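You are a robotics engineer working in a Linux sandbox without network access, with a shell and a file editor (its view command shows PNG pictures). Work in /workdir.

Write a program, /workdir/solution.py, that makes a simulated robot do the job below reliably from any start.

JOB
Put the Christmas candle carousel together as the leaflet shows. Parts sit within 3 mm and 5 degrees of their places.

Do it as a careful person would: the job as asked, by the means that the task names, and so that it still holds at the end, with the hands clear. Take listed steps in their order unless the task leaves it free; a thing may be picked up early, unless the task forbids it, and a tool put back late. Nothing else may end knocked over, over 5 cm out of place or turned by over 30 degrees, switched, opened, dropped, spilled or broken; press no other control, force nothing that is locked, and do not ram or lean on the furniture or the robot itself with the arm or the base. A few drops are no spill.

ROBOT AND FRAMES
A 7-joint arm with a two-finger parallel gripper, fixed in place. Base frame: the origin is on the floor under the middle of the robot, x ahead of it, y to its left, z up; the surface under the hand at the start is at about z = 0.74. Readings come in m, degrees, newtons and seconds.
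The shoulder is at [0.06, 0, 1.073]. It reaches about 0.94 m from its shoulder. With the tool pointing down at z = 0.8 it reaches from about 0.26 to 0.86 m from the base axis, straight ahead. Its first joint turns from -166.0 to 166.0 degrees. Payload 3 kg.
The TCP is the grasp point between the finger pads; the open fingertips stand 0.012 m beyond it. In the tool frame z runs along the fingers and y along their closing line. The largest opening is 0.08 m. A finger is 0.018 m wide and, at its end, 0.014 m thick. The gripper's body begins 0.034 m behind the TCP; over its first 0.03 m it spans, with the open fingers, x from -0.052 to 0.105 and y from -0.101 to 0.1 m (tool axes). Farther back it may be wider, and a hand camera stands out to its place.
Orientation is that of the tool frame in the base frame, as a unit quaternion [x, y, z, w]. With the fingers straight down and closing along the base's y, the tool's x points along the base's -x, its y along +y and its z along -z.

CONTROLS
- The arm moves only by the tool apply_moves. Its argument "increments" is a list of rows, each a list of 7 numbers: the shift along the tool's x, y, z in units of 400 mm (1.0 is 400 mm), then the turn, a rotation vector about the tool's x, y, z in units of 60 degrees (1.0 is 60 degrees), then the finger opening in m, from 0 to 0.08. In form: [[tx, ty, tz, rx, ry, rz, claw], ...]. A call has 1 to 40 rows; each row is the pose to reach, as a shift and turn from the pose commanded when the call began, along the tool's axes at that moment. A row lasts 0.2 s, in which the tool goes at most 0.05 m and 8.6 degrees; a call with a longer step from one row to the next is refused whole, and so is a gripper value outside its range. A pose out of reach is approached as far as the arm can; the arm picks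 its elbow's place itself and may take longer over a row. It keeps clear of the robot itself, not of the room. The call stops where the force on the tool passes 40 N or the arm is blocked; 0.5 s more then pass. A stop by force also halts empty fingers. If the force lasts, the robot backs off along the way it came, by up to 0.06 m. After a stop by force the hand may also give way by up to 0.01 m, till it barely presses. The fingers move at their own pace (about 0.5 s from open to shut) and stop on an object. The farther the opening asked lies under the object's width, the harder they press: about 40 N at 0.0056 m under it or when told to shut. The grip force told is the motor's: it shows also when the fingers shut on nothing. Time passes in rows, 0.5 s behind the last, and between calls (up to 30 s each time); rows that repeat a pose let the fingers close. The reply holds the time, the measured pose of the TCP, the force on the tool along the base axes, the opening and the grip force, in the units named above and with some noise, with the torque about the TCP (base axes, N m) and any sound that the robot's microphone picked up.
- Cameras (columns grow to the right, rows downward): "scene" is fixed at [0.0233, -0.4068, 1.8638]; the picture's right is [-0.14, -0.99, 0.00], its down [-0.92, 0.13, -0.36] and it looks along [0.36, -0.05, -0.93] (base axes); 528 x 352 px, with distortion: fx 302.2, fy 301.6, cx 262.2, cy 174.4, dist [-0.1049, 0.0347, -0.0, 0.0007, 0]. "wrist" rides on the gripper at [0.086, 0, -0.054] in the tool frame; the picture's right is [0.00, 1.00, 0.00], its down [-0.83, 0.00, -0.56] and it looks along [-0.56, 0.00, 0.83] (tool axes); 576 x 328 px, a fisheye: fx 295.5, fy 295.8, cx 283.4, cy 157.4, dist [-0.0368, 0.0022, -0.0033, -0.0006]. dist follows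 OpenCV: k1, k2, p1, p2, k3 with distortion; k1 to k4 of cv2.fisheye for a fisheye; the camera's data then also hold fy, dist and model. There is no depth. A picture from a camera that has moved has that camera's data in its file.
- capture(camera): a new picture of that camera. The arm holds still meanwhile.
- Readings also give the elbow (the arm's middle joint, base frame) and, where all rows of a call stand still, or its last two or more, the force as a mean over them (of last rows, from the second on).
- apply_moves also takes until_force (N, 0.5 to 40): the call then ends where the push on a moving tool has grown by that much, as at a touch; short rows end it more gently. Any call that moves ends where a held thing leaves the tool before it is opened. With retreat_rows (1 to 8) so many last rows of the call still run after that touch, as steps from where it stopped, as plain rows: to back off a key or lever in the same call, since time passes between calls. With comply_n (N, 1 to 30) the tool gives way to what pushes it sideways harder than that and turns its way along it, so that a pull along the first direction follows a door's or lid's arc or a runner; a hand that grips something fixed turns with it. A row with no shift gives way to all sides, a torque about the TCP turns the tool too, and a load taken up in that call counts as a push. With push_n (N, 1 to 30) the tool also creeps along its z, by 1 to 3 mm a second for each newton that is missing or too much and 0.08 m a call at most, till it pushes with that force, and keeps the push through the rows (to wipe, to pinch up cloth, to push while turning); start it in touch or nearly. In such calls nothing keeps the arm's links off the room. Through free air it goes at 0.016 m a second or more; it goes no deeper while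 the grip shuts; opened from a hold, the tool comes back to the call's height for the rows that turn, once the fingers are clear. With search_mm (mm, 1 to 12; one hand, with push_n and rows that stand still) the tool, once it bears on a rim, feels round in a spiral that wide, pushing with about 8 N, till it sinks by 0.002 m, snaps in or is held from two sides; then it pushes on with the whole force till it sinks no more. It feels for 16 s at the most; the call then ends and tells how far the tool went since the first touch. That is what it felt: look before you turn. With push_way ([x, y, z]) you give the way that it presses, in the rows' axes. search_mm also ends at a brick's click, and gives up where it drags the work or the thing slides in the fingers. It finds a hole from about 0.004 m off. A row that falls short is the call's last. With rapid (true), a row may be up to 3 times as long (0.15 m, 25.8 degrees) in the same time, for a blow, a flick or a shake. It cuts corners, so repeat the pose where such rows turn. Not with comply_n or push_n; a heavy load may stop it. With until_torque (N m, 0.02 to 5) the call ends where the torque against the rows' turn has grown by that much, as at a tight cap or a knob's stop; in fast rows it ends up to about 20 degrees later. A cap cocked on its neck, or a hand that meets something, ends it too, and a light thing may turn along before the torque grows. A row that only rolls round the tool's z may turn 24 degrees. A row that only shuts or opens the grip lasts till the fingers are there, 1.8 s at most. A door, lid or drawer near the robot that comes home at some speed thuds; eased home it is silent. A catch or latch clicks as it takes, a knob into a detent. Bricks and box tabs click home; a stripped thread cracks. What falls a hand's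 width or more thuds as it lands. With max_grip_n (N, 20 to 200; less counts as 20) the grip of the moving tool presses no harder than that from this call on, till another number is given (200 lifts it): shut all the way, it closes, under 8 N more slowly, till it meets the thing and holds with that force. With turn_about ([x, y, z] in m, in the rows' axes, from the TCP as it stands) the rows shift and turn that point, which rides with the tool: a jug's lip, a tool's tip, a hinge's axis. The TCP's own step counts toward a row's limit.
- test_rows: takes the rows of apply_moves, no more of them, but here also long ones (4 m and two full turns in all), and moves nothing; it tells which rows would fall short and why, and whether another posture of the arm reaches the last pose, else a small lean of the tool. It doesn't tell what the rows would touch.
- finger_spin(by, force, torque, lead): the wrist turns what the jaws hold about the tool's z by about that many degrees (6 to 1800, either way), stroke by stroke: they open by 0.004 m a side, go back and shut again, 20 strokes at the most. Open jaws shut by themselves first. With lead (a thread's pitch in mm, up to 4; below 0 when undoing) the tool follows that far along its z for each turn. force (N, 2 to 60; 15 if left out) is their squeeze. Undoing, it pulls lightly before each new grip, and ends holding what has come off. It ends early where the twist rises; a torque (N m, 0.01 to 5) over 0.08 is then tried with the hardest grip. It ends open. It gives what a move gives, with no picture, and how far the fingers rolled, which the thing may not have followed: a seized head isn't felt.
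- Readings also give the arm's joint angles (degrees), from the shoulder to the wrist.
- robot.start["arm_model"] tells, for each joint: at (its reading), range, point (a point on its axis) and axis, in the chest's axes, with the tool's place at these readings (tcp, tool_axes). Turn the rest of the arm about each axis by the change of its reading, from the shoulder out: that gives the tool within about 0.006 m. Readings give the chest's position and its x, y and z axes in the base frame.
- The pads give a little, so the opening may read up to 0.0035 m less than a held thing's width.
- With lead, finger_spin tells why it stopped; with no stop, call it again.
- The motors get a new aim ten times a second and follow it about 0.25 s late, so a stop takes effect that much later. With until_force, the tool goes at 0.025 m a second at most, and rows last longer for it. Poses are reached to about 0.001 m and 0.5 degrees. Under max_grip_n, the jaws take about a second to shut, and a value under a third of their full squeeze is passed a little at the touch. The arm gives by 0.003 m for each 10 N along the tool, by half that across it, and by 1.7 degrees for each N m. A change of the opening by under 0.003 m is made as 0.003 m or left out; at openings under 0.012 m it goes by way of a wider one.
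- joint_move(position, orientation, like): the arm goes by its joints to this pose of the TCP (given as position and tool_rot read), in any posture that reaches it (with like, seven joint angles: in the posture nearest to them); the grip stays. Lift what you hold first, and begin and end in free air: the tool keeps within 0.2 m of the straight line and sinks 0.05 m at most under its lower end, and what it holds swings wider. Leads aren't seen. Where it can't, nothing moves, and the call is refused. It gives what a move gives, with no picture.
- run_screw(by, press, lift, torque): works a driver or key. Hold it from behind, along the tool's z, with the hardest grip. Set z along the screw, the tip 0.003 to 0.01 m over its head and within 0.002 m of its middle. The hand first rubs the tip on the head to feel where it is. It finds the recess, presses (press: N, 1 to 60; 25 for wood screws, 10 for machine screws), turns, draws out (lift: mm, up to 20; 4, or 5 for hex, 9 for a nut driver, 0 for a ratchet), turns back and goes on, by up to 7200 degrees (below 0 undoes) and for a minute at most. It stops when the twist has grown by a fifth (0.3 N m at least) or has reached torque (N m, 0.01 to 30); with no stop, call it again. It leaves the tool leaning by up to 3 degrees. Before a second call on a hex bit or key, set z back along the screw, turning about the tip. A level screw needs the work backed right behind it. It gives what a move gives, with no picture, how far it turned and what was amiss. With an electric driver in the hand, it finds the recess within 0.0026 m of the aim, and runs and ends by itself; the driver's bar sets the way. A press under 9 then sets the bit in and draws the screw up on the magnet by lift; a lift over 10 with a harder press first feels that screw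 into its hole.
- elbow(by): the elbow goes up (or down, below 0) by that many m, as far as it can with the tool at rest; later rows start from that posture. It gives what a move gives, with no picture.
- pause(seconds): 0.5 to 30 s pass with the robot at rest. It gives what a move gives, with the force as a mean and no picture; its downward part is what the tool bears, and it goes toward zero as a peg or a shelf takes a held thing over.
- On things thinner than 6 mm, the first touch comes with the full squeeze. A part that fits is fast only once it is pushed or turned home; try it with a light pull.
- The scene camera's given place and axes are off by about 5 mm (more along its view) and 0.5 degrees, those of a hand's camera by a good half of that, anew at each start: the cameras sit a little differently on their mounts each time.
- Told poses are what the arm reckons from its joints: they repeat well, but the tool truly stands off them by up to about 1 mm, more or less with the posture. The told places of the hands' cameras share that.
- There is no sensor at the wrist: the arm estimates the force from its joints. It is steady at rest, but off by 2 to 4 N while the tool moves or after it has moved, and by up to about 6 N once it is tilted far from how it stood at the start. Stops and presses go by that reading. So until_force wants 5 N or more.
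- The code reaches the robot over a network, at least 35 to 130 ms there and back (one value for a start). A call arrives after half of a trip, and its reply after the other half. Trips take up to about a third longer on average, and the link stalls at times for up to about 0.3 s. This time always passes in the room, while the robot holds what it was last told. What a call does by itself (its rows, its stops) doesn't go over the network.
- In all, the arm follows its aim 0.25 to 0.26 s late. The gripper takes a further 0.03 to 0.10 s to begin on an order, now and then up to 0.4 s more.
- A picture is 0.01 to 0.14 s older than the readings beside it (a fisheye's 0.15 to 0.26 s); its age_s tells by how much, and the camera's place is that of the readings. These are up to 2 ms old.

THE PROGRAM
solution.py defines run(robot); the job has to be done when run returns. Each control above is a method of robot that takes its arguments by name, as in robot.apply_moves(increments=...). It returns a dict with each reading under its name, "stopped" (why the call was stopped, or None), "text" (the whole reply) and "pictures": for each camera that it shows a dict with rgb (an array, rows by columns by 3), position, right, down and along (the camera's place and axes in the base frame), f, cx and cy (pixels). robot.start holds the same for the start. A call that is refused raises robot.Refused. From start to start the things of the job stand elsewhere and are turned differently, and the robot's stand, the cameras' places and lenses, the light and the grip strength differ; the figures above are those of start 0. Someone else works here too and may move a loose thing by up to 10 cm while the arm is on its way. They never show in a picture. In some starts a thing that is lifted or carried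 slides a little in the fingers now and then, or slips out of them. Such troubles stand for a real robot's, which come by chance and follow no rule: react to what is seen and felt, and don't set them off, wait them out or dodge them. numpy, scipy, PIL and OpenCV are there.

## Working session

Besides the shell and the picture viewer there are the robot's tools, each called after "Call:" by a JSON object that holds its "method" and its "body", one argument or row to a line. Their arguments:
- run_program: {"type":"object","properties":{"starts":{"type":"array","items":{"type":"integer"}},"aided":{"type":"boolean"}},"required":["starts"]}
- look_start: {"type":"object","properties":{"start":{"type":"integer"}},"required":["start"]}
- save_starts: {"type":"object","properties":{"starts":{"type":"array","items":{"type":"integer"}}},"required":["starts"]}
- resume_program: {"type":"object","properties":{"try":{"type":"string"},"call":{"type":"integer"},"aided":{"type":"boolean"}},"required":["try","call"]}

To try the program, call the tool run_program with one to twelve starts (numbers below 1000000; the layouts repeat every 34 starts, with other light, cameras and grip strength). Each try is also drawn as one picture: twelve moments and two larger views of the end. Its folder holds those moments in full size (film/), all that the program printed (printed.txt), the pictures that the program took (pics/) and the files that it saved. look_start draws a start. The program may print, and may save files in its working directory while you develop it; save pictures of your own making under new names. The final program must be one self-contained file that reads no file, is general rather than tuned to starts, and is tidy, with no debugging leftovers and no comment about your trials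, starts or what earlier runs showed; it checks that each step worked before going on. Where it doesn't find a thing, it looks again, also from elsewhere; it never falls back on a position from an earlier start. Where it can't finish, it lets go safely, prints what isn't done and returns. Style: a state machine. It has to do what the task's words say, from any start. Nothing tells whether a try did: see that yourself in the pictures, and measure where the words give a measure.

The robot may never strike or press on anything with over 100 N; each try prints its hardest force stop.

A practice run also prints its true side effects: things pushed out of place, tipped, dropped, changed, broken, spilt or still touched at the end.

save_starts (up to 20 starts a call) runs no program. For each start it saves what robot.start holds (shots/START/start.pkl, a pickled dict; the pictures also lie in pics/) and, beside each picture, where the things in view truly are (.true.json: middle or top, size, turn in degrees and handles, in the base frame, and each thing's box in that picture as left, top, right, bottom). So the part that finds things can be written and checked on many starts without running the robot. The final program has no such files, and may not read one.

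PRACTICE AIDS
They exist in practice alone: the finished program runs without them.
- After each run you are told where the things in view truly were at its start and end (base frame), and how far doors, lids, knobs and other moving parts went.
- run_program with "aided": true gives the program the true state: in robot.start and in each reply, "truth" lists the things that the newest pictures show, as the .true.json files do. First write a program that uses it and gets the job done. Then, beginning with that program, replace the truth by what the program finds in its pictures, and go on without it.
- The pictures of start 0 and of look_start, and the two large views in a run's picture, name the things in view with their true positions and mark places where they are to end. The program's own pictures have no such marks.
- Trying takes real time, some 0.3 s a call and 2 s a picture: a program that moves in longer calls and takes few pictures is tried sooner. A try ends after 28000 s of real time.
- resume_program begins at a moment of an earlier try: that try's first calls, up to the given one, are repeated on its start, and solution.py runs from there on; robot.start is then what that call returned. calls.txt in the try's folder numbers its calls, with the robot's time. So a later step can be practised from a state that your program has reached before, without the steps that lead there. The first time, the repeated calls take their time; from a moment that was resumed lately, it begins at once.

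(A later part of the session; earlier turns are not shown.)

```bash
cd /workdir && cat src/i_job.py; cat build.py devrun.py devtail.py ed.py dev.py pv.py nt.sh; cat tmp/t7.py
```

```text
# ---------------------------------------------------------------- the job

class Job:
    """A state machine: each state is a method that returns the next one."""

    PATIENCE, ROUNDS, DETOUR_COST = 8, 80, 5.0
    # Where each try at a seat aims, in mm along and across the camera's view.
    NUDGES = ((0, 0), (0, 0), (0.7, 0), (-0.7, 0), (0, 0.6), (0, -0.6), (1.6, 0), (-1.6, 0))

    def __init__(self, robot):
        self.robot, self.arm = robot, Arm(robot)
        self.scene = View(robot.start["pictures"]["scene"])
        self.bench = Bench(table_top([self.scene]))
        self.planner = Planner(self.arm.kinematics, self.bench)
        self.mount = inverse(self.arm.tool) @ View.told(robot.start["pictures"]["wrist"])
        self.centred = False
        self.plan = self.held = None
        self.troubles = self.pokes = self.rounds = 0

    def run(self, state):
        while state:
            try:
                state = state()
            except (Trouble, self.robot.Refused) as trouble:
                print(f"{state.__name__}: {trouble}")
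                self.troubles += 1
                state = None if state == self.finish else self.finish if self.troubles > self.PATIENCE + 3 else self.recover
        for step in STEPS:
            count = sum(seat not in self.bench.seated for seat in step)
            if count:
                print(f"Not done: {count} x {' or '.join(step[0].names)} on the {step[0].carrier}")

    # ---- looking

    def look(self):
        self.arm.rest()
        picture = self.robot.capture(camera="wrist")["pictures"]["wrist"]
        view = View(picture, self.arm.tool @ self.mount, self.arm.tool, self.arm.opening, 1.5 if self.bench.bodies else 4, self.bench.table)
        if self.held is not None:
            view.hand.append(Body(self.plan.part.name, self.plan.part.shape, view.tool @ self.held))
        return view

    def overlook(self, point, yaw=0):
        """A view of a point on the table from high above."""
        shoulder, height = self.arm.kinematics.shoulder, 0.39 if self.held is None else 0.47
        bearing, distance = heading(point[:2] - shoulder[:2]), np.linalg.norm(point[:2] - shoulder[:2])
        for limit in (0.56, 0.5, 0.44):
            radius = np.clip(distance, 0.44, limit) if yaw else np.clip(distance - 0.12, 0.33, limit)
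            axes = hand_axes(bearing + yaw, -20 if yaw else np.clip(np.degrees(np.arctan2(distance - radius, height)) - 29, -22, 15))
            eye = shoulder * (1, 1, 0) + radius * toward(bearing) + (TABLE + height) * Z
            tool = pose(eye - axes @ self.mount[:3, 3], axes)
            joints, strain = self.arm.kinematics.postures([tool])
            if np.isfinite(strain[0]):
                break
        self.travel(tool, joints[0], TABLE + 0.29)
        return self.look()

    def look_round(self, point, spread=0.13):
        left = np.cross(Z, unit(point * (1, 1, 0)))
        return [self.overlook(point + side * left + self.jitter()) for side in (-spread, spread)]

    def tour(self):
        """Views of the whole table."""
        table = self.bench.table
        middle, along = table.mean(0), unit(max(np.diff(table, axis=0), key=np.linalg.norm))
        back = along[::-1] * (1, -1) * np.sign(along[::-1] * (1, -1) @ middle)
        front, left = middle + back * ((table - middle) @ back).min(), back[::-1] * (-1, 1)
        stations = ((0.3, 0.14, 0), (0.42, 0.38, 0), (0.14, 0.38, 0), (-0.14, 0.38, 0), (-0.42, 0.38, 0),
                    (-0.3, 0.14, 0), (-0.1, 0.22, -85), (0.1, 0.22, 85))
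        return [self.overlook(front + side * left + depth * back + self.jitter()[:2], yaw) for side, depth, yaw in stations]

    def jitter(self):
        """Makes a repeated look come from elsewhere."""
        return self.planner.random.uniform(-0.025, 0.025, 3) * min(self.troubles, 3)

    def expect(self, views, body):
        if not self.bench.locate(views, body):
            raise Trouble(f"the {body.name} is not where it was")

    def measure_hold(self):
        """Finds how the part lies in the fingers now. Gives the view."""
        view = self.look()
        if self.arm.opening < 0.4 * self.plan.grip.width:
            raise Trouble(f"the {self.plan.part.name} has left the fingers")
        load = view.hand[-1]
        expected = best = load.pose
        quality = agreement([view], load, self.bench.bodies)
        notes = [quality] #dev
        for slack, tries, gain in (((1, 0.3 if self.centred else 2, 0.7, 1, 1, 0.7), 1, 0.0), ((3, 0.5, 3, 2, 6, 1), 8, 0.07)):
            load.expect(expected, slack, view.tool)
            result = refit([view], load, self.bench.bodies, 0.8, tries)
            notes.append(result) #dev
            if result > quality + gain:
                best, quality = load.pose, result
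        load.pose = best
        change = inverse(view.tool) @ best @ inverse(self.held)
        log("hold", change[:3, 3] / MM, np.degrees(spin_of(change)), np.array(notes + [0]), 'foot', (change @ self.held - self.held)[:3, 3] / MM, self.arm.opening / MM)
        if not self.centred and quality > 0.7:
            # The fingers centre what they hold, so a sideways offset is the camera's.
            centring, self.centred = pose(-change[1, 3] * Y), True
            self.mount, change = centring @ self.mount, centring @ change
            view.camera = view.tool @ self.mount
        self.held = change @ self.held
        self.plan.part.pose = load.pose = view.tool @ self.held
        return view

    # ---- moving

    def travel(self, goal, joints, floor=TABLE + 0.12):
        load = np.zeros((0, 3)) if self.held is None else place(self.held, self.plan.part.shape.points[::5])
        up, stops, down = self.planner.route((self.arm.aim, self.arm.joints), (goal, joints), load, floor)
        self.arm.move(*up[1:])
        for stop in stops:
            self.arm.jump(*stop)
        self.arm.move(*down[1:], until_force=15)

    def target(self, height=0.0):
        """The tool's pose with the held part that high above its goal."""
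        goal = self.plan.goal
        if self.plan.seat:
            return self.bench.carrier(self.plan.seat).pose @ shifted(goal, height * Z) @ inverse(self.held)
        return shifted(goal, height * Z) @ inverse(self.held)

    def height(self):
        return (self.arm.tool - self.target())[2, 3]

    def lower(self, height, step, force):
        """Goes straight down to that height above the goal, or till the part bears on something."""
        way = self.target(height)[2, 3] - self.arm.aim[2, 3]
        if way < 0:
            self.arm.glide(shifted(self.arm.aim, way * Z), step=step, until_force=force)
        log("lower", force, (self.arm.tool - self.target())[:3, 3] / MM, self.arm.force, bool(self.arm.stopped))

    def let_go(self):
        self.arm.fingers(max(self.arm.opening, self.plan.grip.width) + PLAY, 3)
        self.plan.part.pose, self.held = self.arm.tool @ self.held, None
        self.bench.bodies.append(self.plan.part)
        self.arm.move(stand_off(self.arm.aim), step=0.015)

    def adopt(self, plan):
        if np.isinf(plan.cost):
            raise Trouble(f"there is no way to handle the {plan.part.name}")
        self.plan, self.pokes = plan, 0
        if plan.seat:
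            self.plan = plan._replace(goal=inverse(self.bench.carrier(plan.seat).pose) @ plan.goal)
        log("PLAN", plan.part.name, plan.part.centre, plan.cost, 'seat' if plan.seat else 'TABLE', plan.grip.after[:3, 3] / MM, 'lean', np.degrees(np.arcsin(-plan.grip.after[2, 0])), 'roll', apart(plan.grip.before, plan.grip.after)[1], plan.pick_joints, plan.goal_joints)
        return self.pick if self.held is None else self.carry

    def find_again(self, part):
        self.bench.bodies.remove(part)
        self.bench.review(self.look_round(part.centre))
        log("found", [(body.centre, Rotation.from_matrix(body.pose[:3, :3]).as_euler("xyz", True).round()) for body in self.bench.bodies[-1:]])
        return self.choose

    # ---- states

    def survey(self):
        """Finds the table and all on it, and fits the camera's place on the hand."""
        bench, shoulder = self.bench, self.arm.kinematics.shoulder[:2]
        views = [self.overlook(shoulder + 0.48 * unit(bench.table.mean(0) - shoulder))]
        bench.table = table_top([self.scene] + views)
        views += self.tour()
        bench.table = table_top(views)
        for view in views:
            view.table = bench.table
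        for _ in range(2):
            bench.bodies = []
            bench.seek(views)
            self.mount = self.mount @ fit(views, bench.named("base", *GRIPS), bench.bodies, (5, 3, 2), (4, 4, 4, 0.5, 0.5, 0.5))
        log("survey", len(bench.bodies), self.mount[:3, 3] / MM, min(agreement(views, b, bench.bodies) for b in bench.bodies))
        return self.choose

    def choose(self):
        """Plans the next part of the leaflet; one that cannot go straight to its seat is first laid down elsewhere."""
        bench, planner, seats = self.bench, self.planner, self.bench.open_seats()
        self.rounds += 1
        if self.troubles > self.PATIENCE or self.rounds > self.ROUNDS:
            return self.finish
        if not seats:
            return self.inspect
        names, whim = [name for name in seats[0].names if bench.loose(name)], 0.7 * max(0, self.troubles - 1)
        if not names or not bench.named(seats[0].carrier):
            raise Trouble(f"not in sight: {', '.join(bench.missing())}")
        for part in filter(planner.crowded, bench.loose(*GRIPS)):
            plan = planner.lay_aside(part, whim)
            if np.isfinite(plan.cost) and self.troubles < 4:
                return self.adopt(plan)
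        if seats[0] in ROTOR["turntable"] and planner.spin_for(seats):
            return self.spin
        goals = planner.seat_goals(seats)
        plan = cheapest(planner.best(bench.loose(name), goals, GRIPS[name], whim) for name in names)
        if plan.cost > self.DETOUR_COST:
            aside = cheapest(planner.lay_aside(part, whim) for part in bench.loose(*names))
            if np.isinf(plan.cost) and names == ["vane"] and self.troubles % 3 < 2 and any(map(planner.topple, bench.loose("vane"))):
                return self.topple
            if aside.cost + self.DETOUR_COST < plan.cost:
                plan = aside
        return self.adopt(plan)

    def topple(self):
        """Tips over a vane that stands on its edge."""
        vane = next(filter(self.planner.topple, self.bench.loose("vane")))
        path, joints = self.planner.topple(vane)
        self.arm.fingers(0.004)
        self.travel(stand_off(path[0]), joints)
        known = vane.centre
        self.expect([self.look()], vane)
        self.arm.move(*(shifted(tool, (vane.centre - known) * (1, 1, 0)) for tool in path), step=0.005, until_force=10)
        self.arm.move(stand_off(self.arm.aim))
        log("TOPPLED")
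        return self.find_again(vane)

    def spin(self):
        """Turns the turntable by its shaft till an empty peg faces the arm."""
        turntable, seats = self.bench.named("turntable")[0], self.bench.open_seats()
        degrees = self.planner.spin_for(seats)
        grip = pose((0, 0, 0.128), hand_axes(heading(turntable.position - self.arm.kinematics.shoulder) + 45 - degrees / 2))
        above = stand_off(shifted(grip, turntable.position))
        self.arm.fingers(0.04)
        self.travel(above, self.arm.kinematics.postures([above])[0][0])
        self.expect([self.look()], turntable)
        self.arm.move(shifted(grip, turntable.position), until_force=10)
        self.arm.fingers(0.014, 4)
        self.arm.move(*(turning(turntable.position, share * degrees) @ self.arm.aim for share in (0.5, 1)))
        self.arm.fingers(0.03, 3)
        self.arm.move(stand_off(self.arm.aim), step=0.015)
        self.bench.move(turntable, turning(turntable.position, degrees))
        self.expect([self.look()], turntable)
        log("SPUN", degrees)
        return self.choose

    def pick(self):
        """Looks at the part from close by, grips it and lifts it."""
        part, grip = self.plan.part, self.plan.grip
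        planned = settled(part) @ grip.before
        self.arm.fingers(grip.width + PLAY)
        self.travel(stand_off(planned), self.plan.pick_joints)
        views = [self.look()]
        self.expect(views, part)
        tool = settled(part) @ grip.before
        if np.any(np.greater(apart(planned, tool), (0.01, 10))):
            return self.choose
        self.arm.move(stand_off(tool))
        self.arm.move(tool, step=0.01, until_force=10)
        self.expect(views + [self.look()], part)
        self.arm.fingers(0, 4)
        offset = inverse(self.arm.tool) @ part.pose @ grip.before
        log("grasp", self.arm.opening / MM, offset[:3, 3] / MM, np.degrees(spin_of(offset)), self.arm.force)
        if not max(0.4 * grip.width, grip.width - 4 * MM) < self.arm.opening < grip.width + 6 * MM:
            raise Trouble(f"the fingers missed the {part.name}")
        self.held = pose(offset[:3, 3] * (1, 0, 1), spin(spin_of(offset) * Y)) @ inverse(grip.after)
        self.bench.bodies.remove(part)
        self.arm.move(shifted(self.arm.aim, 0.05 * Z), step=0.01)
        self.measure_hold()
        return self.carry

    def carry(self):
        goal = self.target(0.045 + self.plan.seat.depth if self.plan.seat else 0.04)
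        self.travel(goal, self.arm.kinematics.solve([goal], [self.plan.goal_joints], 16)[0][0])
        return self.align if self.plan.seat else self.set_down

    def align(self):
        """Comes down to just above the seat, comparing the held part with the carrier on the way."""
        seat, views = self.plan.seat, []
        for gap in (8 * MM, 3 * MM):
            views.append(self.measure_hold())
            self.expect(views, self.bench.carrier(seat))
            ahead = turn(Z, heading(self.arm.tool[:3, 1]) - 90)
            goal = shifted(self.target(seat.depth + gap), ahead @ (*self.NUDGES[self.pokes], 0) * MM)
            if apart(self.arm.aim, goal)[1] > 20:
                raise Trouble(f"the {self.plan.part.name} or its seat has turned")
            self.arm.move(shifted(goal, max(0, self.arm.aim[2, 3] - goal[2, 3]) * Z), goal, step=0.01, degrees=4, rest=1)
        return self.push

    def push(self):
        """Feels whether the part enters, and only then presses it home."""
        depth = self.plan.seat.depth
        self.lower(depth - 8 * MM, 1.2 * MM, 6)
        if self.height() < depth - 4.5 * MM:
            for force in (7, 16, 28):
                self.lower(-force * 0.4 * MM, 2 * MM, force)
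                if self.height() < 0.5 * MM + force * 0.05 * MM:
                    return self.release
        self.pokes += 1
        self.arm.move(shifted(self.arm.aim, (depth + 0.02 - self.height()) * Z), step=0.006)
        if self.pokes == len(self.NUDGES):
            raise Trouble(f"the {self.plan.part.name} does not go in")
        return self.align

    def release(self):
        """Lets go and sees whether the part sits."""
        seat, part = self.plan.seat, self.plan.part
        self.let_go()
        part.pose, self.bench.seated[seat] = self.bench.carrier(seat).pose @ self.plan.goal, part
        views = [self.look()]
        self.bench.locate(views, self.bench.carrier(seat))
        if not self.bench.confirm(views, seat):
            raise Trouble(f"the {part.name} does not sit")
        log("SEATED", part.name, "pokes", self.pokes)
        self.troubles = 0
        return self.choose

    def set_down(self):
        self.measure_hold()
        self.arm.move(self.target(0.012), step=0.01)
        self.lower(0, 2 * MM, 6)
        self.let_go()
        return self.find_again(self.plan.part)

    def recover(self):
        """Backs away and looks at how things are now, near by at first and then all over the table."""
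        self.arm.rest()
        spot = self.arm.tool[:3, 3]
        if self.held is not None and self.arm.opening < 0.4 * self.plan.grip.width:
            self.held = None
        if self.held is None and self.arm.claw < self.arm.opening + MM:
            self.arm.fingers(self.arm.opening + PLAY / 2, 3)
        if spot[2] < TABLE + 0.25:
            self.arm.glide(stand_off(self.arm.aim), step=0.015)
        if not self.bench.bodies:
            return self.survey
        self.bench.review(self.look_round(spot))
        if self.bench.missing() or self.troubles % 3 == 0:
            self.bench.review(self.tour())
        return self.choose if self.held is None else self.reconsider

    def reconsider(self):
        """Plans anew with the part in the hand; after repeated trouble it is laid down, to be gripped afresh."""
        part, seats = self.plan.part, self.bench.open_seats()
        hold = [Grip(inverse(self.held), inverse(self.held), self.plan.grip.width, 0.0)]
        plan = None
        if self.troubles < 3 and seats and part.name in seats[0].names:
            plan = self.planner.best([part], self.planner.seat_goals(seats), hold)
        if plan is None or np.isinf(plan.cost):
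            plan = self.planner.best([part], self.planner.table_goals(part), hold)
        return self.adopt(plan)

    def inspect(self):
        self.bench.review(self.look_round(self.bench.named("base")[0].centre, 0.2))
        return self.choose if self.bench.open_seats() else self.finish

    def finish(self):
        """Puts down whatever is still held and lifts the hand clear."""
        if self.held is not None:
            self.arm.glide(shifted(self.arm.aim, (TABLE - self.arm.aim[2, 3]) * Z), step=0.004, until_force=6)
            self.let_go()
        while self.arm.tool[2, 3] < TABLE + 0.27:
            self.arm.move(stand_off(self.arm.aim))


def run(robot):
    job = Job(robot)
    job.run(job.survey)
"""python3 build.py [final | resume-state-file]"""
import sys,glob,re
src=''.join(open(f).read() for f in sorted(glob.glob('/workdir/src/[a-y]_*.py')))
arg=sys.argv[1] if len(sys.argv)>1 else None
if arg=='final':
    src=''.join(l for l in src.splitlines(True) if not re.match(r'\s*log\(',l) and '#dev' not in l)
else:
    states=re.findall(r'    def (\w+)\(self\)',src[src.index('    # ---- states'):])
    src+=open('/workdir/rec.py').read()+open('/workdir/devtail.py').read()+f'RESUME={("/workdir/"+arg) if arg else None!r}\nSTATES={states!r}\n'+open('/workdir/devrun.py').read()
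open('/workdir/solution.py','w').write(src); compile(src,'s','exec'); print(len(src.splitlines()),'lines')

def run(robot):
    import pickle,time,os,traceback,builtins
    global print
    r=_Rec(robot); _LOG[:]=open('notes.txt','w'),r; t0=time.time()
    def print(*a): builtins.print(*a); log('PRINT',*a)
    os.makedirs('states',exist_ok=True)
    if RESUME:
        saved=pickle.load(open(RESUME,'rb')); first0=pickle.load(open(os.path.dirname(RESUME)+'/start.pk','rb')); r.start=dict(robot.start,pictures=first0['pictures'],arm_model=first0['arm_model'])
    pickle.dump(r.start,open('states/start.pk','wb'))
    job=Job(r); first='survey'
    if RESUME: unpack(job,saved); first=RESUME.split('/')[-1].split('_',1)[1][:-4]
    def wrapped(name):
        inner=getattr(job,name)
        def state():
            pickle.dump(pack(job),open(f'states/{r.n:04d}_{name}.pkl','wb'))
            if os.path.exists('/workdir/STOP') or os.path.exists('STOP'): return None
            return inner()
        state.__name__=name
        return state
    for name in STATES: setattr(job,name,wrapped(name))
    try: job.run(getattr(job,first))
    except Exception: print(traceback.format_exc()[-900:])
    print('seated',len(job.bench.seated),'real',round(time.time()-t0),'cpu',round(time.process_time()))

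_LOG=[None,None]
def log(*a):
    import time
    def f(x):
        if isinstance(x,np.ndarray): return '['+' '.join(f'{v:.3f}' if np.abs(x).max()<1.2 and 0.7<x.ravel()[-1] and x.size==3 else f'{v:.0f}' if x.size==7 else f'{v:.2f}' for v in x.ravel())+']'
        return f'{x:.2f}' if isinstance(x,(float,np.floating)) else str(x)
    s=' '.join(map(f,a))
    if _LOG[0] is None: print(s); return
    _LOG[0].write(f'{_LOG[1].n} {s}\n'); _LOG[0].flush()
SKIP=()
_SEATS=[s for st in STEPS for s in st]
def pack(job):
    b=job.bench; p=job.plan
    d={k:v for k,v in job.__dict__.items() if k not in ('robot','arm','bench','planner','plan','scene') and not callable(v)}
    return dict(d=d,table=b.table,bodies=[(x.name,x.pose) for x in b.bodies],seated={_SEATS.index(k):b.bodies.index(x) for k,x in b.seated.items()},kin=job.arm.kinematics.__dict__,aim=job.arm.aim,claw=job.arm.claw,joints=job.arm.joints,
        plan=None if p is None else tuple(p._replace(part=b.bodies.index(p.part) if p.part in b.bodies else (p.part.name,p.part.pose),grip=tuple(p.grip),seat=_SEATS.index(p.seat) if p.seat else None)))
def unpack(job,saved):
    b=job.bench; mk=lambda n,p: Body(n,SHAPES[n],p)
    job.__dict__.update(saved['d']); b.table=saved['table']; b.bodies=[mk(*x) for x in saved['bodies']]; b.seated={_SEATS[k]:b.bodies[i] for k,i in saved['seated'].items()}
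    job.arm.kinematics.__dict__.update(saved['kin']); job.arm.aim=saved['aim']; job.arm.claw=saved['claw']; job.arm.joints=saved['joints']
    if saved['plan']:
        p=Plan(*saved['plan']); job.plan=p._replace(part=mk(*p.part) if isinstance(p.part,tuple) else b.bodies[p.part],grip=Grip(*p.grip),seat=None if p.seat is None else _SEATS[p.seat])
def sub(f,a,b):
    f='/workdir/src/'+f if '/' not in f else f
    s=open(f).read(); assert s.count(a)>=1,('missing',f,a); assert s.count(a)==1,('ambiguous',f,a); open(f,'w').write(s.replace(a,b,1))
def cut(f,a,b,new):
    """replace from marker a up to (not including) marker b"""
    f='/workdir/src/'+f if '/' not in f else f
    s=open(f).read(); assert s.count(a)==1,(s.count(a),a); i=s.index(a); j=len(s) if b is None else s.index(b,i+1); open(f,'w').write(s[:i]+new+s[j:])
"""dev helpers: load the source modules into one namespace"""
import glob,os,json,sys,pickle,re,time
_here=os.path.dirname(os.path.abspath(__file__))
for _f in sorted(glob.glob(_here+'/src/[a-y]_*.py')): exec(compile(open(_f).read(),_f,'exec'))
np.set_printoptions(precision=4,suppress=True,linewidth=170)
def loadpic(path):
    p=json.load(open(path[:-4]+'.json')); p['rgb']=cv2.imread(path)[:,:,::-1].copy(); return p
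def shot(s): return pickle.load(open(f'{_here}/shots/{s}/start.pkl','rb'))
def draw(view,bodies,scale=3,crop=None,others=(),reach=3,size=None):
    pts=[];
    for b in bodies:
        o=[x for x in list(bodies)+list(others) if x is not b]
        e=match_edges(view,b,o,reach); pts.append((view.project(place(b.pose,e.points)),e.found))
    allp=np.vstack([p for p,_ in pts]+[np.zeros((0,2))])
    if crop=='auto' and len(allp):
        lo=allp.min(0)-8; hi=allp.max(0)+8; c=(lo+hi)/2; r=(hi-lo).max()/2; lo=c-r; scale=size/(2*r); wh=(size,size)
    elif crop=='auto': lo=np.zeros(2); scale=size/view.size[0]; wh=(size,size)
    elif crop is None: lo=np.zeros(2); wh=tuple((view.size*scale).astype(int))
    else: lo=np.array(crop[:2],float); wh=(int((crop[2]-crop[0])*scale),int((crop[3]-crop[1])*scale))
    im=cv2.warpAffine(np.ascontiguousarray(view.rgb[:,:,::-1]).astype('u1'),np.array([[scale,0,-lo[0]*scale],[0,scale,-lo[1]*scale]]),wh,flags=cv2.INTER_CUBIC)
    for p,f in pts:
        for q,w in zip((p-lo)*scale,f):
            cv2.circle(im,tuple((q*16).astype(int)),16 if scale>1.6 else 4,(255,255,0) if w>0.3 else (255,0,255),-1,cv2.LINE_AA,4)
    return im
def sheet(ims,cols,path='/workdir/tmp/a.png'):
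    h=max(i.shape[0] for i in ims); w=max(i.shape[1] for i in ims)
    ims=[np.pad(i,((0,h-i.shape[0]),(0,w-i.shape[1]),(0,0))) for i in ims]
    while len(ims)%cols: ims.append(ims[0]*0)
    cv2.imwrite(path,np.vstack([np.hstack(ims[i:i+cols]) for i in range(0,len(ims),cols)]))
def rundir(r,s=None): return sorted(glob.glob(f'{_here}/runs/{int(r):03d}_start{"*" if s is None else s}'))[0]
def starts_of(r): return sorted(int(d.split('start')[-1]) for d in glob.glob(f'{_here}/runs/{int(r):03d}_start*'))
def readlog(r,s=None):
    out=[]; f=open(rundir(r,s)+'/log.pkl','rb')
    while True:
        try: out.append(pickle.load(f))
        except Exception: return out
NOMINAL = pose((0.0862,0,-0.0546), turn(Y,-34.22) @ turn(Z,90))
def runviews(r,s=None,mount=NOMINAL):
    d=rundir(r,s); files=sorted(glob.glob(d+'/pics/*_wrist.png'),key=lambda f:int(os.path.basename(f).split('_')[0])); out=[]; last=None
    for it in readlog(r,s):
        rep=it[2]
        if isinstance(rep,dict) and 'position' in rep: last=rep
        if isinstance(rep,dict) and rep.get('pictures',{}).get('wrist') is not None:
            p=dict(rep['pictures']['wrist']); p['rgb']=cv2.imread(files[len(out)])[:,:,::-1]
            T=pose(last['position'],Rotation.from_quat(last['tool_rot']).as_matrix())
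            v=View(p,T@mount,T,last['width']); v.call=it[3] if len(it)>3 else 0; out.append(v)
    return out
exec(open(_here+'/devtail.py').read())
def jobat(r,s,call,name=''):
    """the job as it was at the last state that began at or before that call"""
    f=[x for x in sorted(glob.glob(rundir(r,s)+f'/states/*{name}.pkl'),key=lambda x:(os.path.basename(x)[:4],os.path.getmtime(x))) if int(os.path.basename(x)[:4])<=call][-1]
    class R: start=pickle.load(open(rundir(r,s)+'/states/start.pk','rb'))
    j=Job(R); unpack(j,pickle.load(open(f,'rb'))); j.file=f; return j
@functools.cache
def _caps(r,s):
    files=sorted(glob.glob(rundir(r,s)+'/pics/*_wrist.png'),key=lambda f:int(os.path.basename(f).split('_')[0])); out={}
    for it in readlog(r,s):
        rep=it[2]
        if isinstance(rep,dict) and 'position' in rep: last=rep
        if isinstance(rep,dict) and rep.get('pictures',{}).get('wrist') is not None and len(out)<len(files): out[it[3]]=(files[len(out)],rep['pictures']['wrist'],last)
    return out
def viewat(r,s,call,j):
    f,p,last=_caps(r,s)[call]; T=toolof(last)
    v=View(dict(p,rgb=cv2.imread(f)[:,:,::-1]),T@j.mount,T,last['width'],1.5,j.bench.table); v.call=call
    if j.held is not None: v.hand.append(Body(j.plan.part.name,j.plan.part.shape,T@j.held))
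    return v
def toolof(r): return pose(r['position'],Rotation.from_quat(r['tool_rot']).as_matrix())
"""python3 pv.py RUN START scale cols crop(x0,y0,x1,y1|-) calls..."""
from dev import *
r,s,scale,cols=sys.argv[1],sys.argv[2],float(sys.argv[3]),int(sys.argv[4])
crop=None if sys.argv[5]=='-' else list(map(int,sys.argv[5].split(',')))
vs={v.call:v for v in runviews(r,s)}
ims=[]
for c in map(int,sys.argv[6:]):
    im=draw(vs[c],[],scale,crop); cv2.putText(im,str(c),(3,14),0,0.5,(0,255,255),1); ims.append(im)
sheet(ims,cols)
#!/bin/bash
# nt.sh RUN START from to
awk -v a=${3:-0} -v b=${4:-99999} '$1>=a && $1<=b' runs/$(printf %03d $1)_start$2/notes.txt | sed -e 's/stopped in row \([0-9]*\): the force on the tool changed.*got/STOP\1/' -e 's/ \[\]$//' -e 's/ None//' | cut -c1-170
import sys; sys.path.insert(0,'/workdir')
from dev import *
def world(s):
    if os.path.exists(f'tmp/w_{s}.txt'): r,st=open(f'tmp/w_{s}.txt').read().split(); return jobat(r,st,min(int(os.path.basename(f)[:4]) for f in glob.glob(rundir(r,st)+'/states/*choose.pkl')),'choose')
    class R: start=shot(s)
    j=Job(R); j.bench.bodies=[Body(n,SHAPES[n],p) for n,p in pickle.load(open(f'tmp/world11_{s}.pkl','rb'))]; j.bench.table=table_top(runviews(11,s)[1:9]); return j
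def play(j,s):
    b=j.bench; tables=0
    def flat(v): f=pose(axes=turn(Z,heading(v.pose[:3,0])))@resting(v.shape,*(RESTS[v.name][0] if v.name=='vane' else (0,0,0))); v.pose=shifted(f,(v.centre-place(f,v.shape.centre))*(1,1,0))
    try:
      while True:
        nxt=j.choose()
        if nxt==j.spin:
            d=j.planner.spin_for(b.open_seats()); print('spin',d); tt=b.named('turntable')[0]; b.move(tt,turning(tt.position,d)); continue
        if nxt==j.topple: print('TOPPLE'); flat(next(filter(j.planner.topple,b.loose('vane')))); continue
        if nxt!=j.pick: print('END',s,len(b.seated)); break
        p=j.plan; pick=stand_off(p.part.pose@p.grip.before); b.bodies.remove(p.part); j.held=inverse(p.grip.after)
        st=j.planner.route((pick,p.pick_joints),(j.target(0.06),p.goal_joints),place(j.held,p.part.shape.points),TABLE+.12)
        p.part.pose=j.target()@j.held; b.bodies.append(p.part); j.held=None
        if p.seat: b.seated[p.seat]=p.part; tables=0
        else: flat(p.part); tables+=1
        if tables>3: raise Trouble('loop')
    except Trouble as e: print('END',s,'FAIL',e)
if __name__=='__main__':
    for s in map(int,sys.argv[1:]): play(world(s),s)
```

View /workdir/start0/pics/000_scene.png

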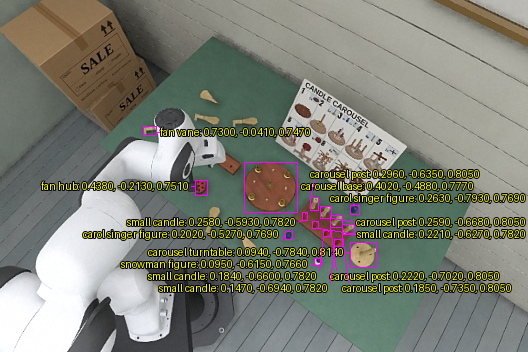

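```bash
cd /workdir && ls runs/015_start15; ./nt.sh 15 15 | grep -v -e locate -e "turn costs" | cut -c1-150 | head -150
```

```text
calls.txt
film
film.png
log.pkl
notes.txt
pics
printed.txt
solution.py
states
28 survey 24 [85.22 2.86 -54.88] 0.77
28 PLAN vane [0.548 0.477 0.749] 1.09 TABLE [15.20 -6.42 20.38] lean 25.00 roll 0.00 [40 49 4 79 9 64 5] [82 13 -1 140 -3 38 -97]
38 grasp 40.00 [0.54 0.99 -1.70] [0.16 -0.08 0.04] [-2.01 -1.20 -0.69]
41 hold [0.03 1.10 0.03] [0.21 -0.05 -0.08] [0.65 0.86 0.86 0.00] foot [0.03 1.02 0.08] 40.00
46 hold [-0.48 0.01 0.26] [0.09 0.26 0.18] [0.76 0.76 0.76 0.00] foot [-0.44 -0.00 0.27] 40.00
48 lower 6 [0.19 -0.19 0.51] [-2.00 -3.10 2.10] False
57 missing {'vane': 1}
57 found [(array([0.13283617, 0.44836068, 0.74882261]), array([-37.,   9.,  87.]))]
57 PLAN turntable [0.540 0.137 0.814] 0.05 seat [0.00 0.00 122.00] lean -0.00 roll 0.00 [16 5 0 137 -0 38 36] [39 9 0 127 -0 44 -21]
63 PLAN turntable [0.535 0.139 0.814] 0.05 seat [0.00 0.00 122.00] lean -0.00 roll 0.00 [16 4 0 138 -0 38 2] [39 9 0 127 -0 44 9]
69 PLAN turntable [0.535 0.139 0.816] 0.05 seat [0.00 0.00 122.00] lean -0.00 roll 0.00 [16 4 0 138 -0 38 36] [39 9 0 127 -0 44 -21]
75 PLAN turntable [0.535 0.139 0.814] 0.05 seat [0.00 0.00 122.00] lean -0.00 roll 0.00 [16 4 0 138 -0 38 -4] [39 9 0 127 -0 44 9]
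81 PLAN turntable [0.535 0.139 0.816] 0.05 seat [0.00 0.00 122.00] lean -0.00 roll 0.00 [16 4 0 138 -0 38 36] [39 9 0 127 -0 44 -21]
92 grasp 16.00 [-0.14 0.20 -1.56] [0.24 0.27 -120.14] [-1.42 -0.55 -0.82]
95 hold [-0.37 -0.36 -0.68] [0.09 0.06 -0.17] [0.66 0.91 0.91 0.00] foot [-0.23 -0.55 -0.69] 16.00
100 hold [0.05 0.10 -0.07] [0.05 0.03 -0.04] [0.94 0.94 0.95 0.00] foot [0.12 -0.00 -0.07] 16.00
103 hold [0.00 0.00 0.00] [-0.00 0.00 -0.00] [0.93 0.93 0.93 0.00] foot [0.00 0.00 0.00] 16.00
105 lower 6 [0.03 -0.01 44.03] [-0.80 -1.60 -0.90] False
106 lower 7 [0.03 0.09 -0.67] [-3.20 -1.10 3.50] False
110 confirm turntable [-0.09 0.17 -0.90] [0.04 -0.23 -0.09] 0.94 False False
110 SEATED turntable pokes 0
110 PLAN snowman [0.449 0.065 0.769] 1.91 seat [0.00 0.00 41.00] lean 40.00 roll 0.00 [10 21 -0 128 -1 72 -181] [41 44 -0 82 -2 94 -184]
121 grasp 18.50 [0.04 0.16 -0.72] [2.62 -0.03 2.93] [-4.52 -1.78 0.83]
124 hold [0.28 -0.24 -0.14] [0.13 0.71 -0.07] [0.53 0.65 0.65 0.00] foot [0.65 -0.33 -0.47] 18.50
129 hold [-0.00 -0.00 0.00] [-0.00 0.00 0.00] [0.46 0.45 0.45 0.00] foot [-0.00 -0.00 0.00] 18.50
129 PRINT align: the snowman or its seat has turned
138 confirm turntable [-0.00 -0.03 0.19] [-0.03 -0.02 0.06] 0.84 False False
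138 missing {'snowman': 1}
162 confirm turntable [-0.01 -0.01 0.11] [-0.00 -0.01 -0.01] 0.82 False False
162 missing {'snowman': 1}
162 PLAN snowman [0.499 0.367 0.852] 0.55 seat [-0.80 -0.24 40.54] lean 40.68 roll 0.00 [41 44 -0 82 -3 95 -183]
166 hold [-0.07 0.03 0.20] [0.09 -0.33 -0.03] [0.47 0.48 0.48 0.00] foot [-0.25 -0.04 0.35] 18.50
166 PRINT align: the snowman or its seat has turned
175 confirm turntable [-0.02 -0.01 0.23] [-0.02 -0.00 -0.01] 0.93 False False
175 missing {'snowman': 1}
200 confirm turntable [0.00 -0.00 -0.03] [-0.01 -0.00 -0.00] 0.84 False False
200 missing {'snowman': 1}
200 PLAN snowman [0.499 0.368 0.851] 0.55 seat [-0.62 -0.21 40.65] lean 40.34 roll 0.00 [41 44 -0 82 -2 95 -183]
204 hold [0.09 0.04 0.09] [0.12 -0.26 -0.05] [0.52 0.54 0.54 0.00] foot [-0.05 -0.04 0.21] 18.50
207 hold [-0.00 0.00 0.00] [-0.00 -0.00 -0.00] [0.58 0.57 0.57 0.00] foot [-0.00 0.00 0.00] 18.50
207 PRINT align: the snowman or its seat has turned
216 confirm turntable [-0.06 0.01 0.38] [-0.02 0.03 0.01] 0.92 False False
216 missing {'snowman': 1}
241 confirm turntable [0.00 0.01 0.12] [0.02 0.01 0.01] 0.86 False False
241 missing {'snowman': 1}
241 PLAN snowman [0.500 0.370 0.813] 0.06 TABLE [-0.63 -0.16 40.77] lean 40.09 roll 0.00 [11 33 2 106 7 80 -171]
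246 hold [-0.00 0.00 0.00] [-0.00 0.00 -0.00] [0.50 0.50 0.49 0.00] foot [-0.00 0.00 0.00] 18.20
248 lower 6 [0.220 -0.436 1.030] [-3.20 -2.20 0.10] True
257 confirm turntable [-0.01 0.01 -0.00] [0.01 0.01 0.01] 0.85 False False
257 missing {'snowman': 1}
257 found [(array([0.53259426, 0.12814479, 0.76908928]), array([ -0.,  -0., -12.]))]
257 PLAN snowman [0.533 0.128 0.769] 2.19 seat [0.00 0.00 41.00] lean 40.00 roll 0.00 [16 33 -0 106 -2 81 -182] [34 43 13 85 -18 93 -188]
267 grasp 18.70 [-0.60 0.15 -0.63] [0.40 0.01 0.28] [-3.98 -0.74 -0.51]
270 hold [-0.16 -0.34 0.06] [-0.24 1.34 0.10] [0.58 0.67 0.67 0.00] foot [0.55 -0.17 -0.55] 18.70
275 hold [-0.10 0.18 0.09] [0.30 -0.24 -0.13] [0.52 0.56 0.56 0.00] foot [-0.23 -0.05 0.19] 18.70
275 PRINT align: the snowman or its seat has turned
284 confirm turntable [-0.01 0.02 0.13] [0.02 0.02 0.01] 0.90 False False
284 missing {'snowman': 1}
309 confirm turntable [-0.01 -0.00 0.13] [-0.07 0.14 -0.01] 0.85 False False
309 missing {'snowman': 1}
309 PLAN snowman [0.498 0.366 0.853] 0.06 TABLE [0.39 0.03 40.07] lean 41.11 roll 0.00 [10 34 2 105 7 81 -171]
313 hold [-0.00 -0.00 0.00] [-0.00 0.00 0.00] [0.49 0.48 0.45 0.00] foot [0.00 -0.00 0.00] 18.50
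315 lower 6 [-0.26 0.27 1.23] [-3.60 -2.80 0.20] True
324 confirm turntable [-0.08 -0.02 0.26] [0.00 -0.05 -0.04] 0.89 False False
324 missing {'snowman': 1}
324 found [(array([0.53250701, 0.12921077, 0.76786718]), array([-0., -0., -9.]))]
324 PLAN snowman [0.533 0.129 0.768] 1.93 seat [0.00 0.00 41.00] lean 40.00 roll 0.00 [12 33 1 106 4 80 -175] [41 43 -0 83 -2 94 -183]
334 grasp 18.50 [-0.24 0.42 -0.36] [-0.17 0.13 -0.03] [-3.03 -2.59 1.25]
337 hold [0.39 -0.29 -0.25] [-0.10 0.99 0.05] [0.50 0.63 0.62 0.00] foot [0.92 -0.21 -0.71] 18.50
342 hold [-0.00 0.00 0.00] [0.00 0.00 0.00] [0.53 0.50 0.50 0.00] foot [-0.00 0.00 0.00] 18.50
345 hold [0.02 0.06 -0.02] [0.13 -1.10 -0.04] [0.61 0.61 0.61 0.00] foot [-0.57 -0.03 0.50] 18.50
347 lower 6 [0.321 0.047 1.084] [-2.90 -1.50 -1.00] False
348 lower 7 [0.52 0.45 0.48] [-3.30 -1.80 -0.50] True
352 confirm snowman [0.06 0.03 0.16] [-0.33 -0.31 0.00] 0.74 False False
352 SEATED snowman pokes 0
352 PLAN singer [0.652 0.045 0.770] 2.44 seat [0.00 0.00 46.00] lean 40.00 roll 0.00 [5 50 -0 74 -1 96 -181] [14 21 13 125 49 50 -131]
363 grasp 17.00 [-0.13 0.23 -1.15] [0.24 -0.18 0.49] [-6.03 -1.54 -1.73]
366 hold [-1.12 -0.13 1.23] [0.13 0.11 -0.10] [0.58 0.63 0.62 0.00] foot [-1.048 -0.251 1.174] 17.00
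371 hold [0.00 0.00 0.00] [-0.00 0.00 -0.00] [0.55 0.44 0.47 0.00] foot [0.00 0.00 0.00] 17.00
374 hold [-0.00 0.00 0.00] [0.00 0.00 0.00] [0.60 0.58 0.61 0.00] foot [0.00 0.00 0.00] 17.00
376 lower 6 [0.23 0.04 1.49] [-3.50 -3.20 -0.30] False
377 lower 7 [0.43 0.04 -0.01] [-4.20 -2.90 0.40] True
381 confirm singer [-0.54 0.60 -0.49] [0.07 0.12 0.06] 0.77 False False
381 SEATED singer pokes 0
394 SPUN -135.00
394 PLAN singer [0.772 0.010 0.770] 2.06 seat [0.00 0.00 46.00] lean 40.00 roll 0.00 [-15 58 11 64 27 78 -126] [41 44 -0 82 -3 95 -184]
406 grasp 17.00 [-0.45 -0.12 -0.40] [0.06 -0.24 0.01] [-3.37 -0.21 -2.47]
409 hold [-0.00 -0.00 0.00] [-0.00 -0.00 -0.00] [0.56 0.52 0.61 0.00] foot [-0.00 -0.00 0.00] 17.00
415 hold [-0.04 -0.37 -0.28] [-0.17 0.70 0.08] [0.49 0.59 0.59 0.00] foot [0.38 -0.23 -0.64] 17.00
418 hold [0.30 0.16 -0.17] [0.56 -1.32 -0.23] [0.49 0.53 0.54 0.00] foot [-0.50 -0.30 0.49] 17.00
420 lower 6 [0.35 0.03 9.19] [-3.00 -0.30 -1.10] True
423 hold [0.11 -0.08 -0.05] [-0.45 -0.65 0.17] [0.50 0.52 0.52 0.00] foot [-0.29 0.28 0.27] 17.00
426 hold [0.20 0.08 -0.15] [0.38 -0.35 -0.15] [0.45 0.47 0.50 0.00] foot [-0.01 -0.23 0.02] 17.00
428 lower 6 [0.23 -0.09 8.19] [-3.50 -1.50 0.30] True
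431 hold [-0.00 -0.00 -0.00] [0.00 -0.00 0.00] [0.49 0.48 0.49 0.00] foot [-0.00 -0.00 -0.00] 17.00
434 hold [0.10 0.02 -0.04] [0.19 -0.70 -0.08] [0.45 0.46 0.45 0.00] foot [-0.33 -0.14 0.30] 17.00
436 lower 6 [0.14 -0.57 13.78] [-3.20 0.00 -0.50] True
439 hold [-0.16 -0.07 0.11] [-0.27 0.45 0.10] [0.48 0.50 0.49 0.00] foot [0.12 0.15 -0.11] 17.00
439 PRINT align: the turntable is not where it was
448 confirm turntable [0.02 -0.02 0.12] [-0.00 -0.01 0.02] 0.94 False False
448 confirm snowman [0.27 -0.35 -0.06] [0.19 0.43 0.06] 0.83 False False
448 confirm singer [1.26 -0.41 -2.13] [-0.05 -0.85 -0.01] 0.75 False False
448 missing {'singer': 1}
472 confirm turntable [0.02 0.01 0.09] [0.02 -0.02 0.04] 0.82 False False
472 confirm snowman [0.54 -1.93 0.92] [-2.04 0.46 2.34] 0.83 False False
472 confirm singer [-0.265 -0.941 0.845] [-0.26 0.21 -0.01] 0.72 False False
472 missing {'singer': 1}
472 PLAN singer [0.503 0.361 0.830] 1.30 seat [-0.44 0.59 45.27] lean 37.89 roll 0.00 [41 42 -1 85 -3 91 -184]
476 hold [-0.02 0.00 0.14] [-0.12 0.53 0.05] [0.51 0.54 0.55 0.00] foot [0.31 0.10 -0.13] 16.80
479 hold [0.16 0.13 -0.08] [0.49 -0.55 -0.16] [0.45 0.49 0.48 0.00] foot [-0.18 -0.25 0.19] 16.80
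481 lower 6 [-0.05 -0.22 1.41] [-1.90 -0.10 0.30] False
482 lower 7 [0.45 0.38 0.21] [-2.20 -0.80 0.80] True
486 confirm singer [0.17 0.61 0.19] [0.49 0.09 0.02] 0.76 False False
486 SEATED singer pokes 0
486 PLAN post [0.809 0.166 0.806] 0.03 seat [0.00 0.00 97.00] lean -0.00 roll 0.00 [13 51 -0 65 -0 64 23] [35 19 -0 118 -0 43 6]
498 grasp 17.70 [-0.18 0.28 -0.80] [0.23 0.14 0.10] [-2.68 -0.72 -0.90]
501 hold [-0.01 -0.31 -0.10] [0.29 0.35 0.01] [0.53 0.92 0.92 0.00] foot [0.58 -0.80 -0.10] 17.70
506 hold [0.03 0.05 0.09] [-0.05 -0.13 -0.00] [0.86 0.87 0.87 0.00] foot [-0.18 0.13 0.09] 17.70
509 hold [-0.24 -0.07 0.09] [-0.07 0.15 0.00] [0.85 0.85 0.85 0.00] foot [0.01 0.04 0.09] 17.70
511 lower 6 [0.16 0.52 7.58] [-1.80 -0.50 -2.30] False
512 lower 7 [-0.24 0.52 -1.12] [-1.70 -0.70 1.00] False
516 confirm post [-0.62 -0.04 -0.74] [-0.20 0.07 0.00] 0.93 False False
516 SEATED post pokes 0
516 PLAN post [0.776 0.203 0.807] 0.04 seat [0.00 0.00 97.00] lean -0.00 roll 0.00 [16 46 -0 75 -0 59 19] [44 18 0 119 -0 43 -76]
527 grasp 17.50 [-0.42 0.62 -1.61] [0.52 0.01 -0.02] [-2.61 -1.30 -1.49]
530 hold [-1.48 -0.41 0.42] [0.18 0.93 0.02] [0.54 0.88 0.86 0.00] foot [0.08 -0.71 0.41] 17.50
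535 hold [1.13 0.16 -0.43] [0.04 -0.60 -0.03] [0.86 0.91 0.91 0.00] foot [0.11 0.10 -0.44] 17.50
538 hold [0.63 -0.01 -0.19] [-0.03 -0.30 0.00] [0.89 0.90 0.90 0.00] foot [0.13 0.04 -0.19] 17.50
540 lower 6 [0.36 0.19 7.22] [-3.70 -0.20 -0.20] False
541 lower 7 [0.56 0.29 -0.38] [-3.40 -2.30 4.30] False
545 confirm post [-0.37 -0.32 -0.38] [-0.24 -0.06 0.00] 0.92 False False
545 SEATED post pokes 0
545 PLAN post [0.742 0.241 0.806] 0.05 seat [0.00 0.00 97.00] lean -0.00 roll 0.00 [19 41 -0 83 -0 56 29] [34 7 -0 135 -0 38 94]
556 grasp 17.70 [0.27 0.12 -1.27] [0.43 0.16 -0.13] [-2.28 -0.87 -0.21]
559 hold [-2.15 -0.43 0.91] [-0.06 1.03 -0.01] [0.74 0.87 0.82 0.00] foot [-0.430 -0.334 0.884] 17.70
564 hold [0.54 0.19 -0.19] [0.25 -0.30 -0.04] [0.86 0.89 0.89 0.00] foot [0.03 -0.23 -0.19] 17.70
567 hold [-0.00 0.00 -0.00] [0.00 -0.00 -0.00] [0.84 0.83 0.81 0.00] foot [-0.00 0.00 -0.00] 17.70
569 lower 6 [0.35 0.10 7.84] [-1.90 -1.00 -0.60] False
570 lower 7 [-0.15 -0.00 -1.66] [-2.60 -1.90 0.80] False
574 confirm post [5.84 -0.33 1.78] [-0.39 -4.46 0.02] 0.73 True False
574 PRINT release: the post does not sit
584 confirm turntable [0.03 -0.01 0.05] [-0.00 -0.02 0.11] 0.91 False False
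584 confirm snowman [0.48 1.27 1.27] [0.22 -0.50 -0.01] 0.81 False False
584 confirm singer [0.76 1.39 0.74] [-0.38 -0.05 -0.10] 0.73 False False
584 confirm singer [0.67 1.97 -0.43] [0.11 -0.19 -0.02] 0.83 False False
584 confirm post [-0.30 -0.19 -0.78] [-0.14 0.20 -0.00] 0.91 False False
584 confirm post [-0.25 0.15 -0.10] [-0.04 0.10 0.00] 0.90 False False
584 PLAN post [0.708 0.277 0.808] 0.08 seat [0.00 0.00 97.00] lean -0.00 roll 0.00 [23 38 0 89 -0 54 3] [43 5 0 137 -0 37 -166]
594 grasp 17.70 [0.60 -0.30 -1.30] [0.24 0.34 -0.15] [-2.06 -0.51 0.19]
597 hold [-0.89 -0.25 0.51] [0.26 0.36 -0.01] [0.58 0.85 0.85 0.00] foot [-0.29 -0.68 0.50] 17.70
```

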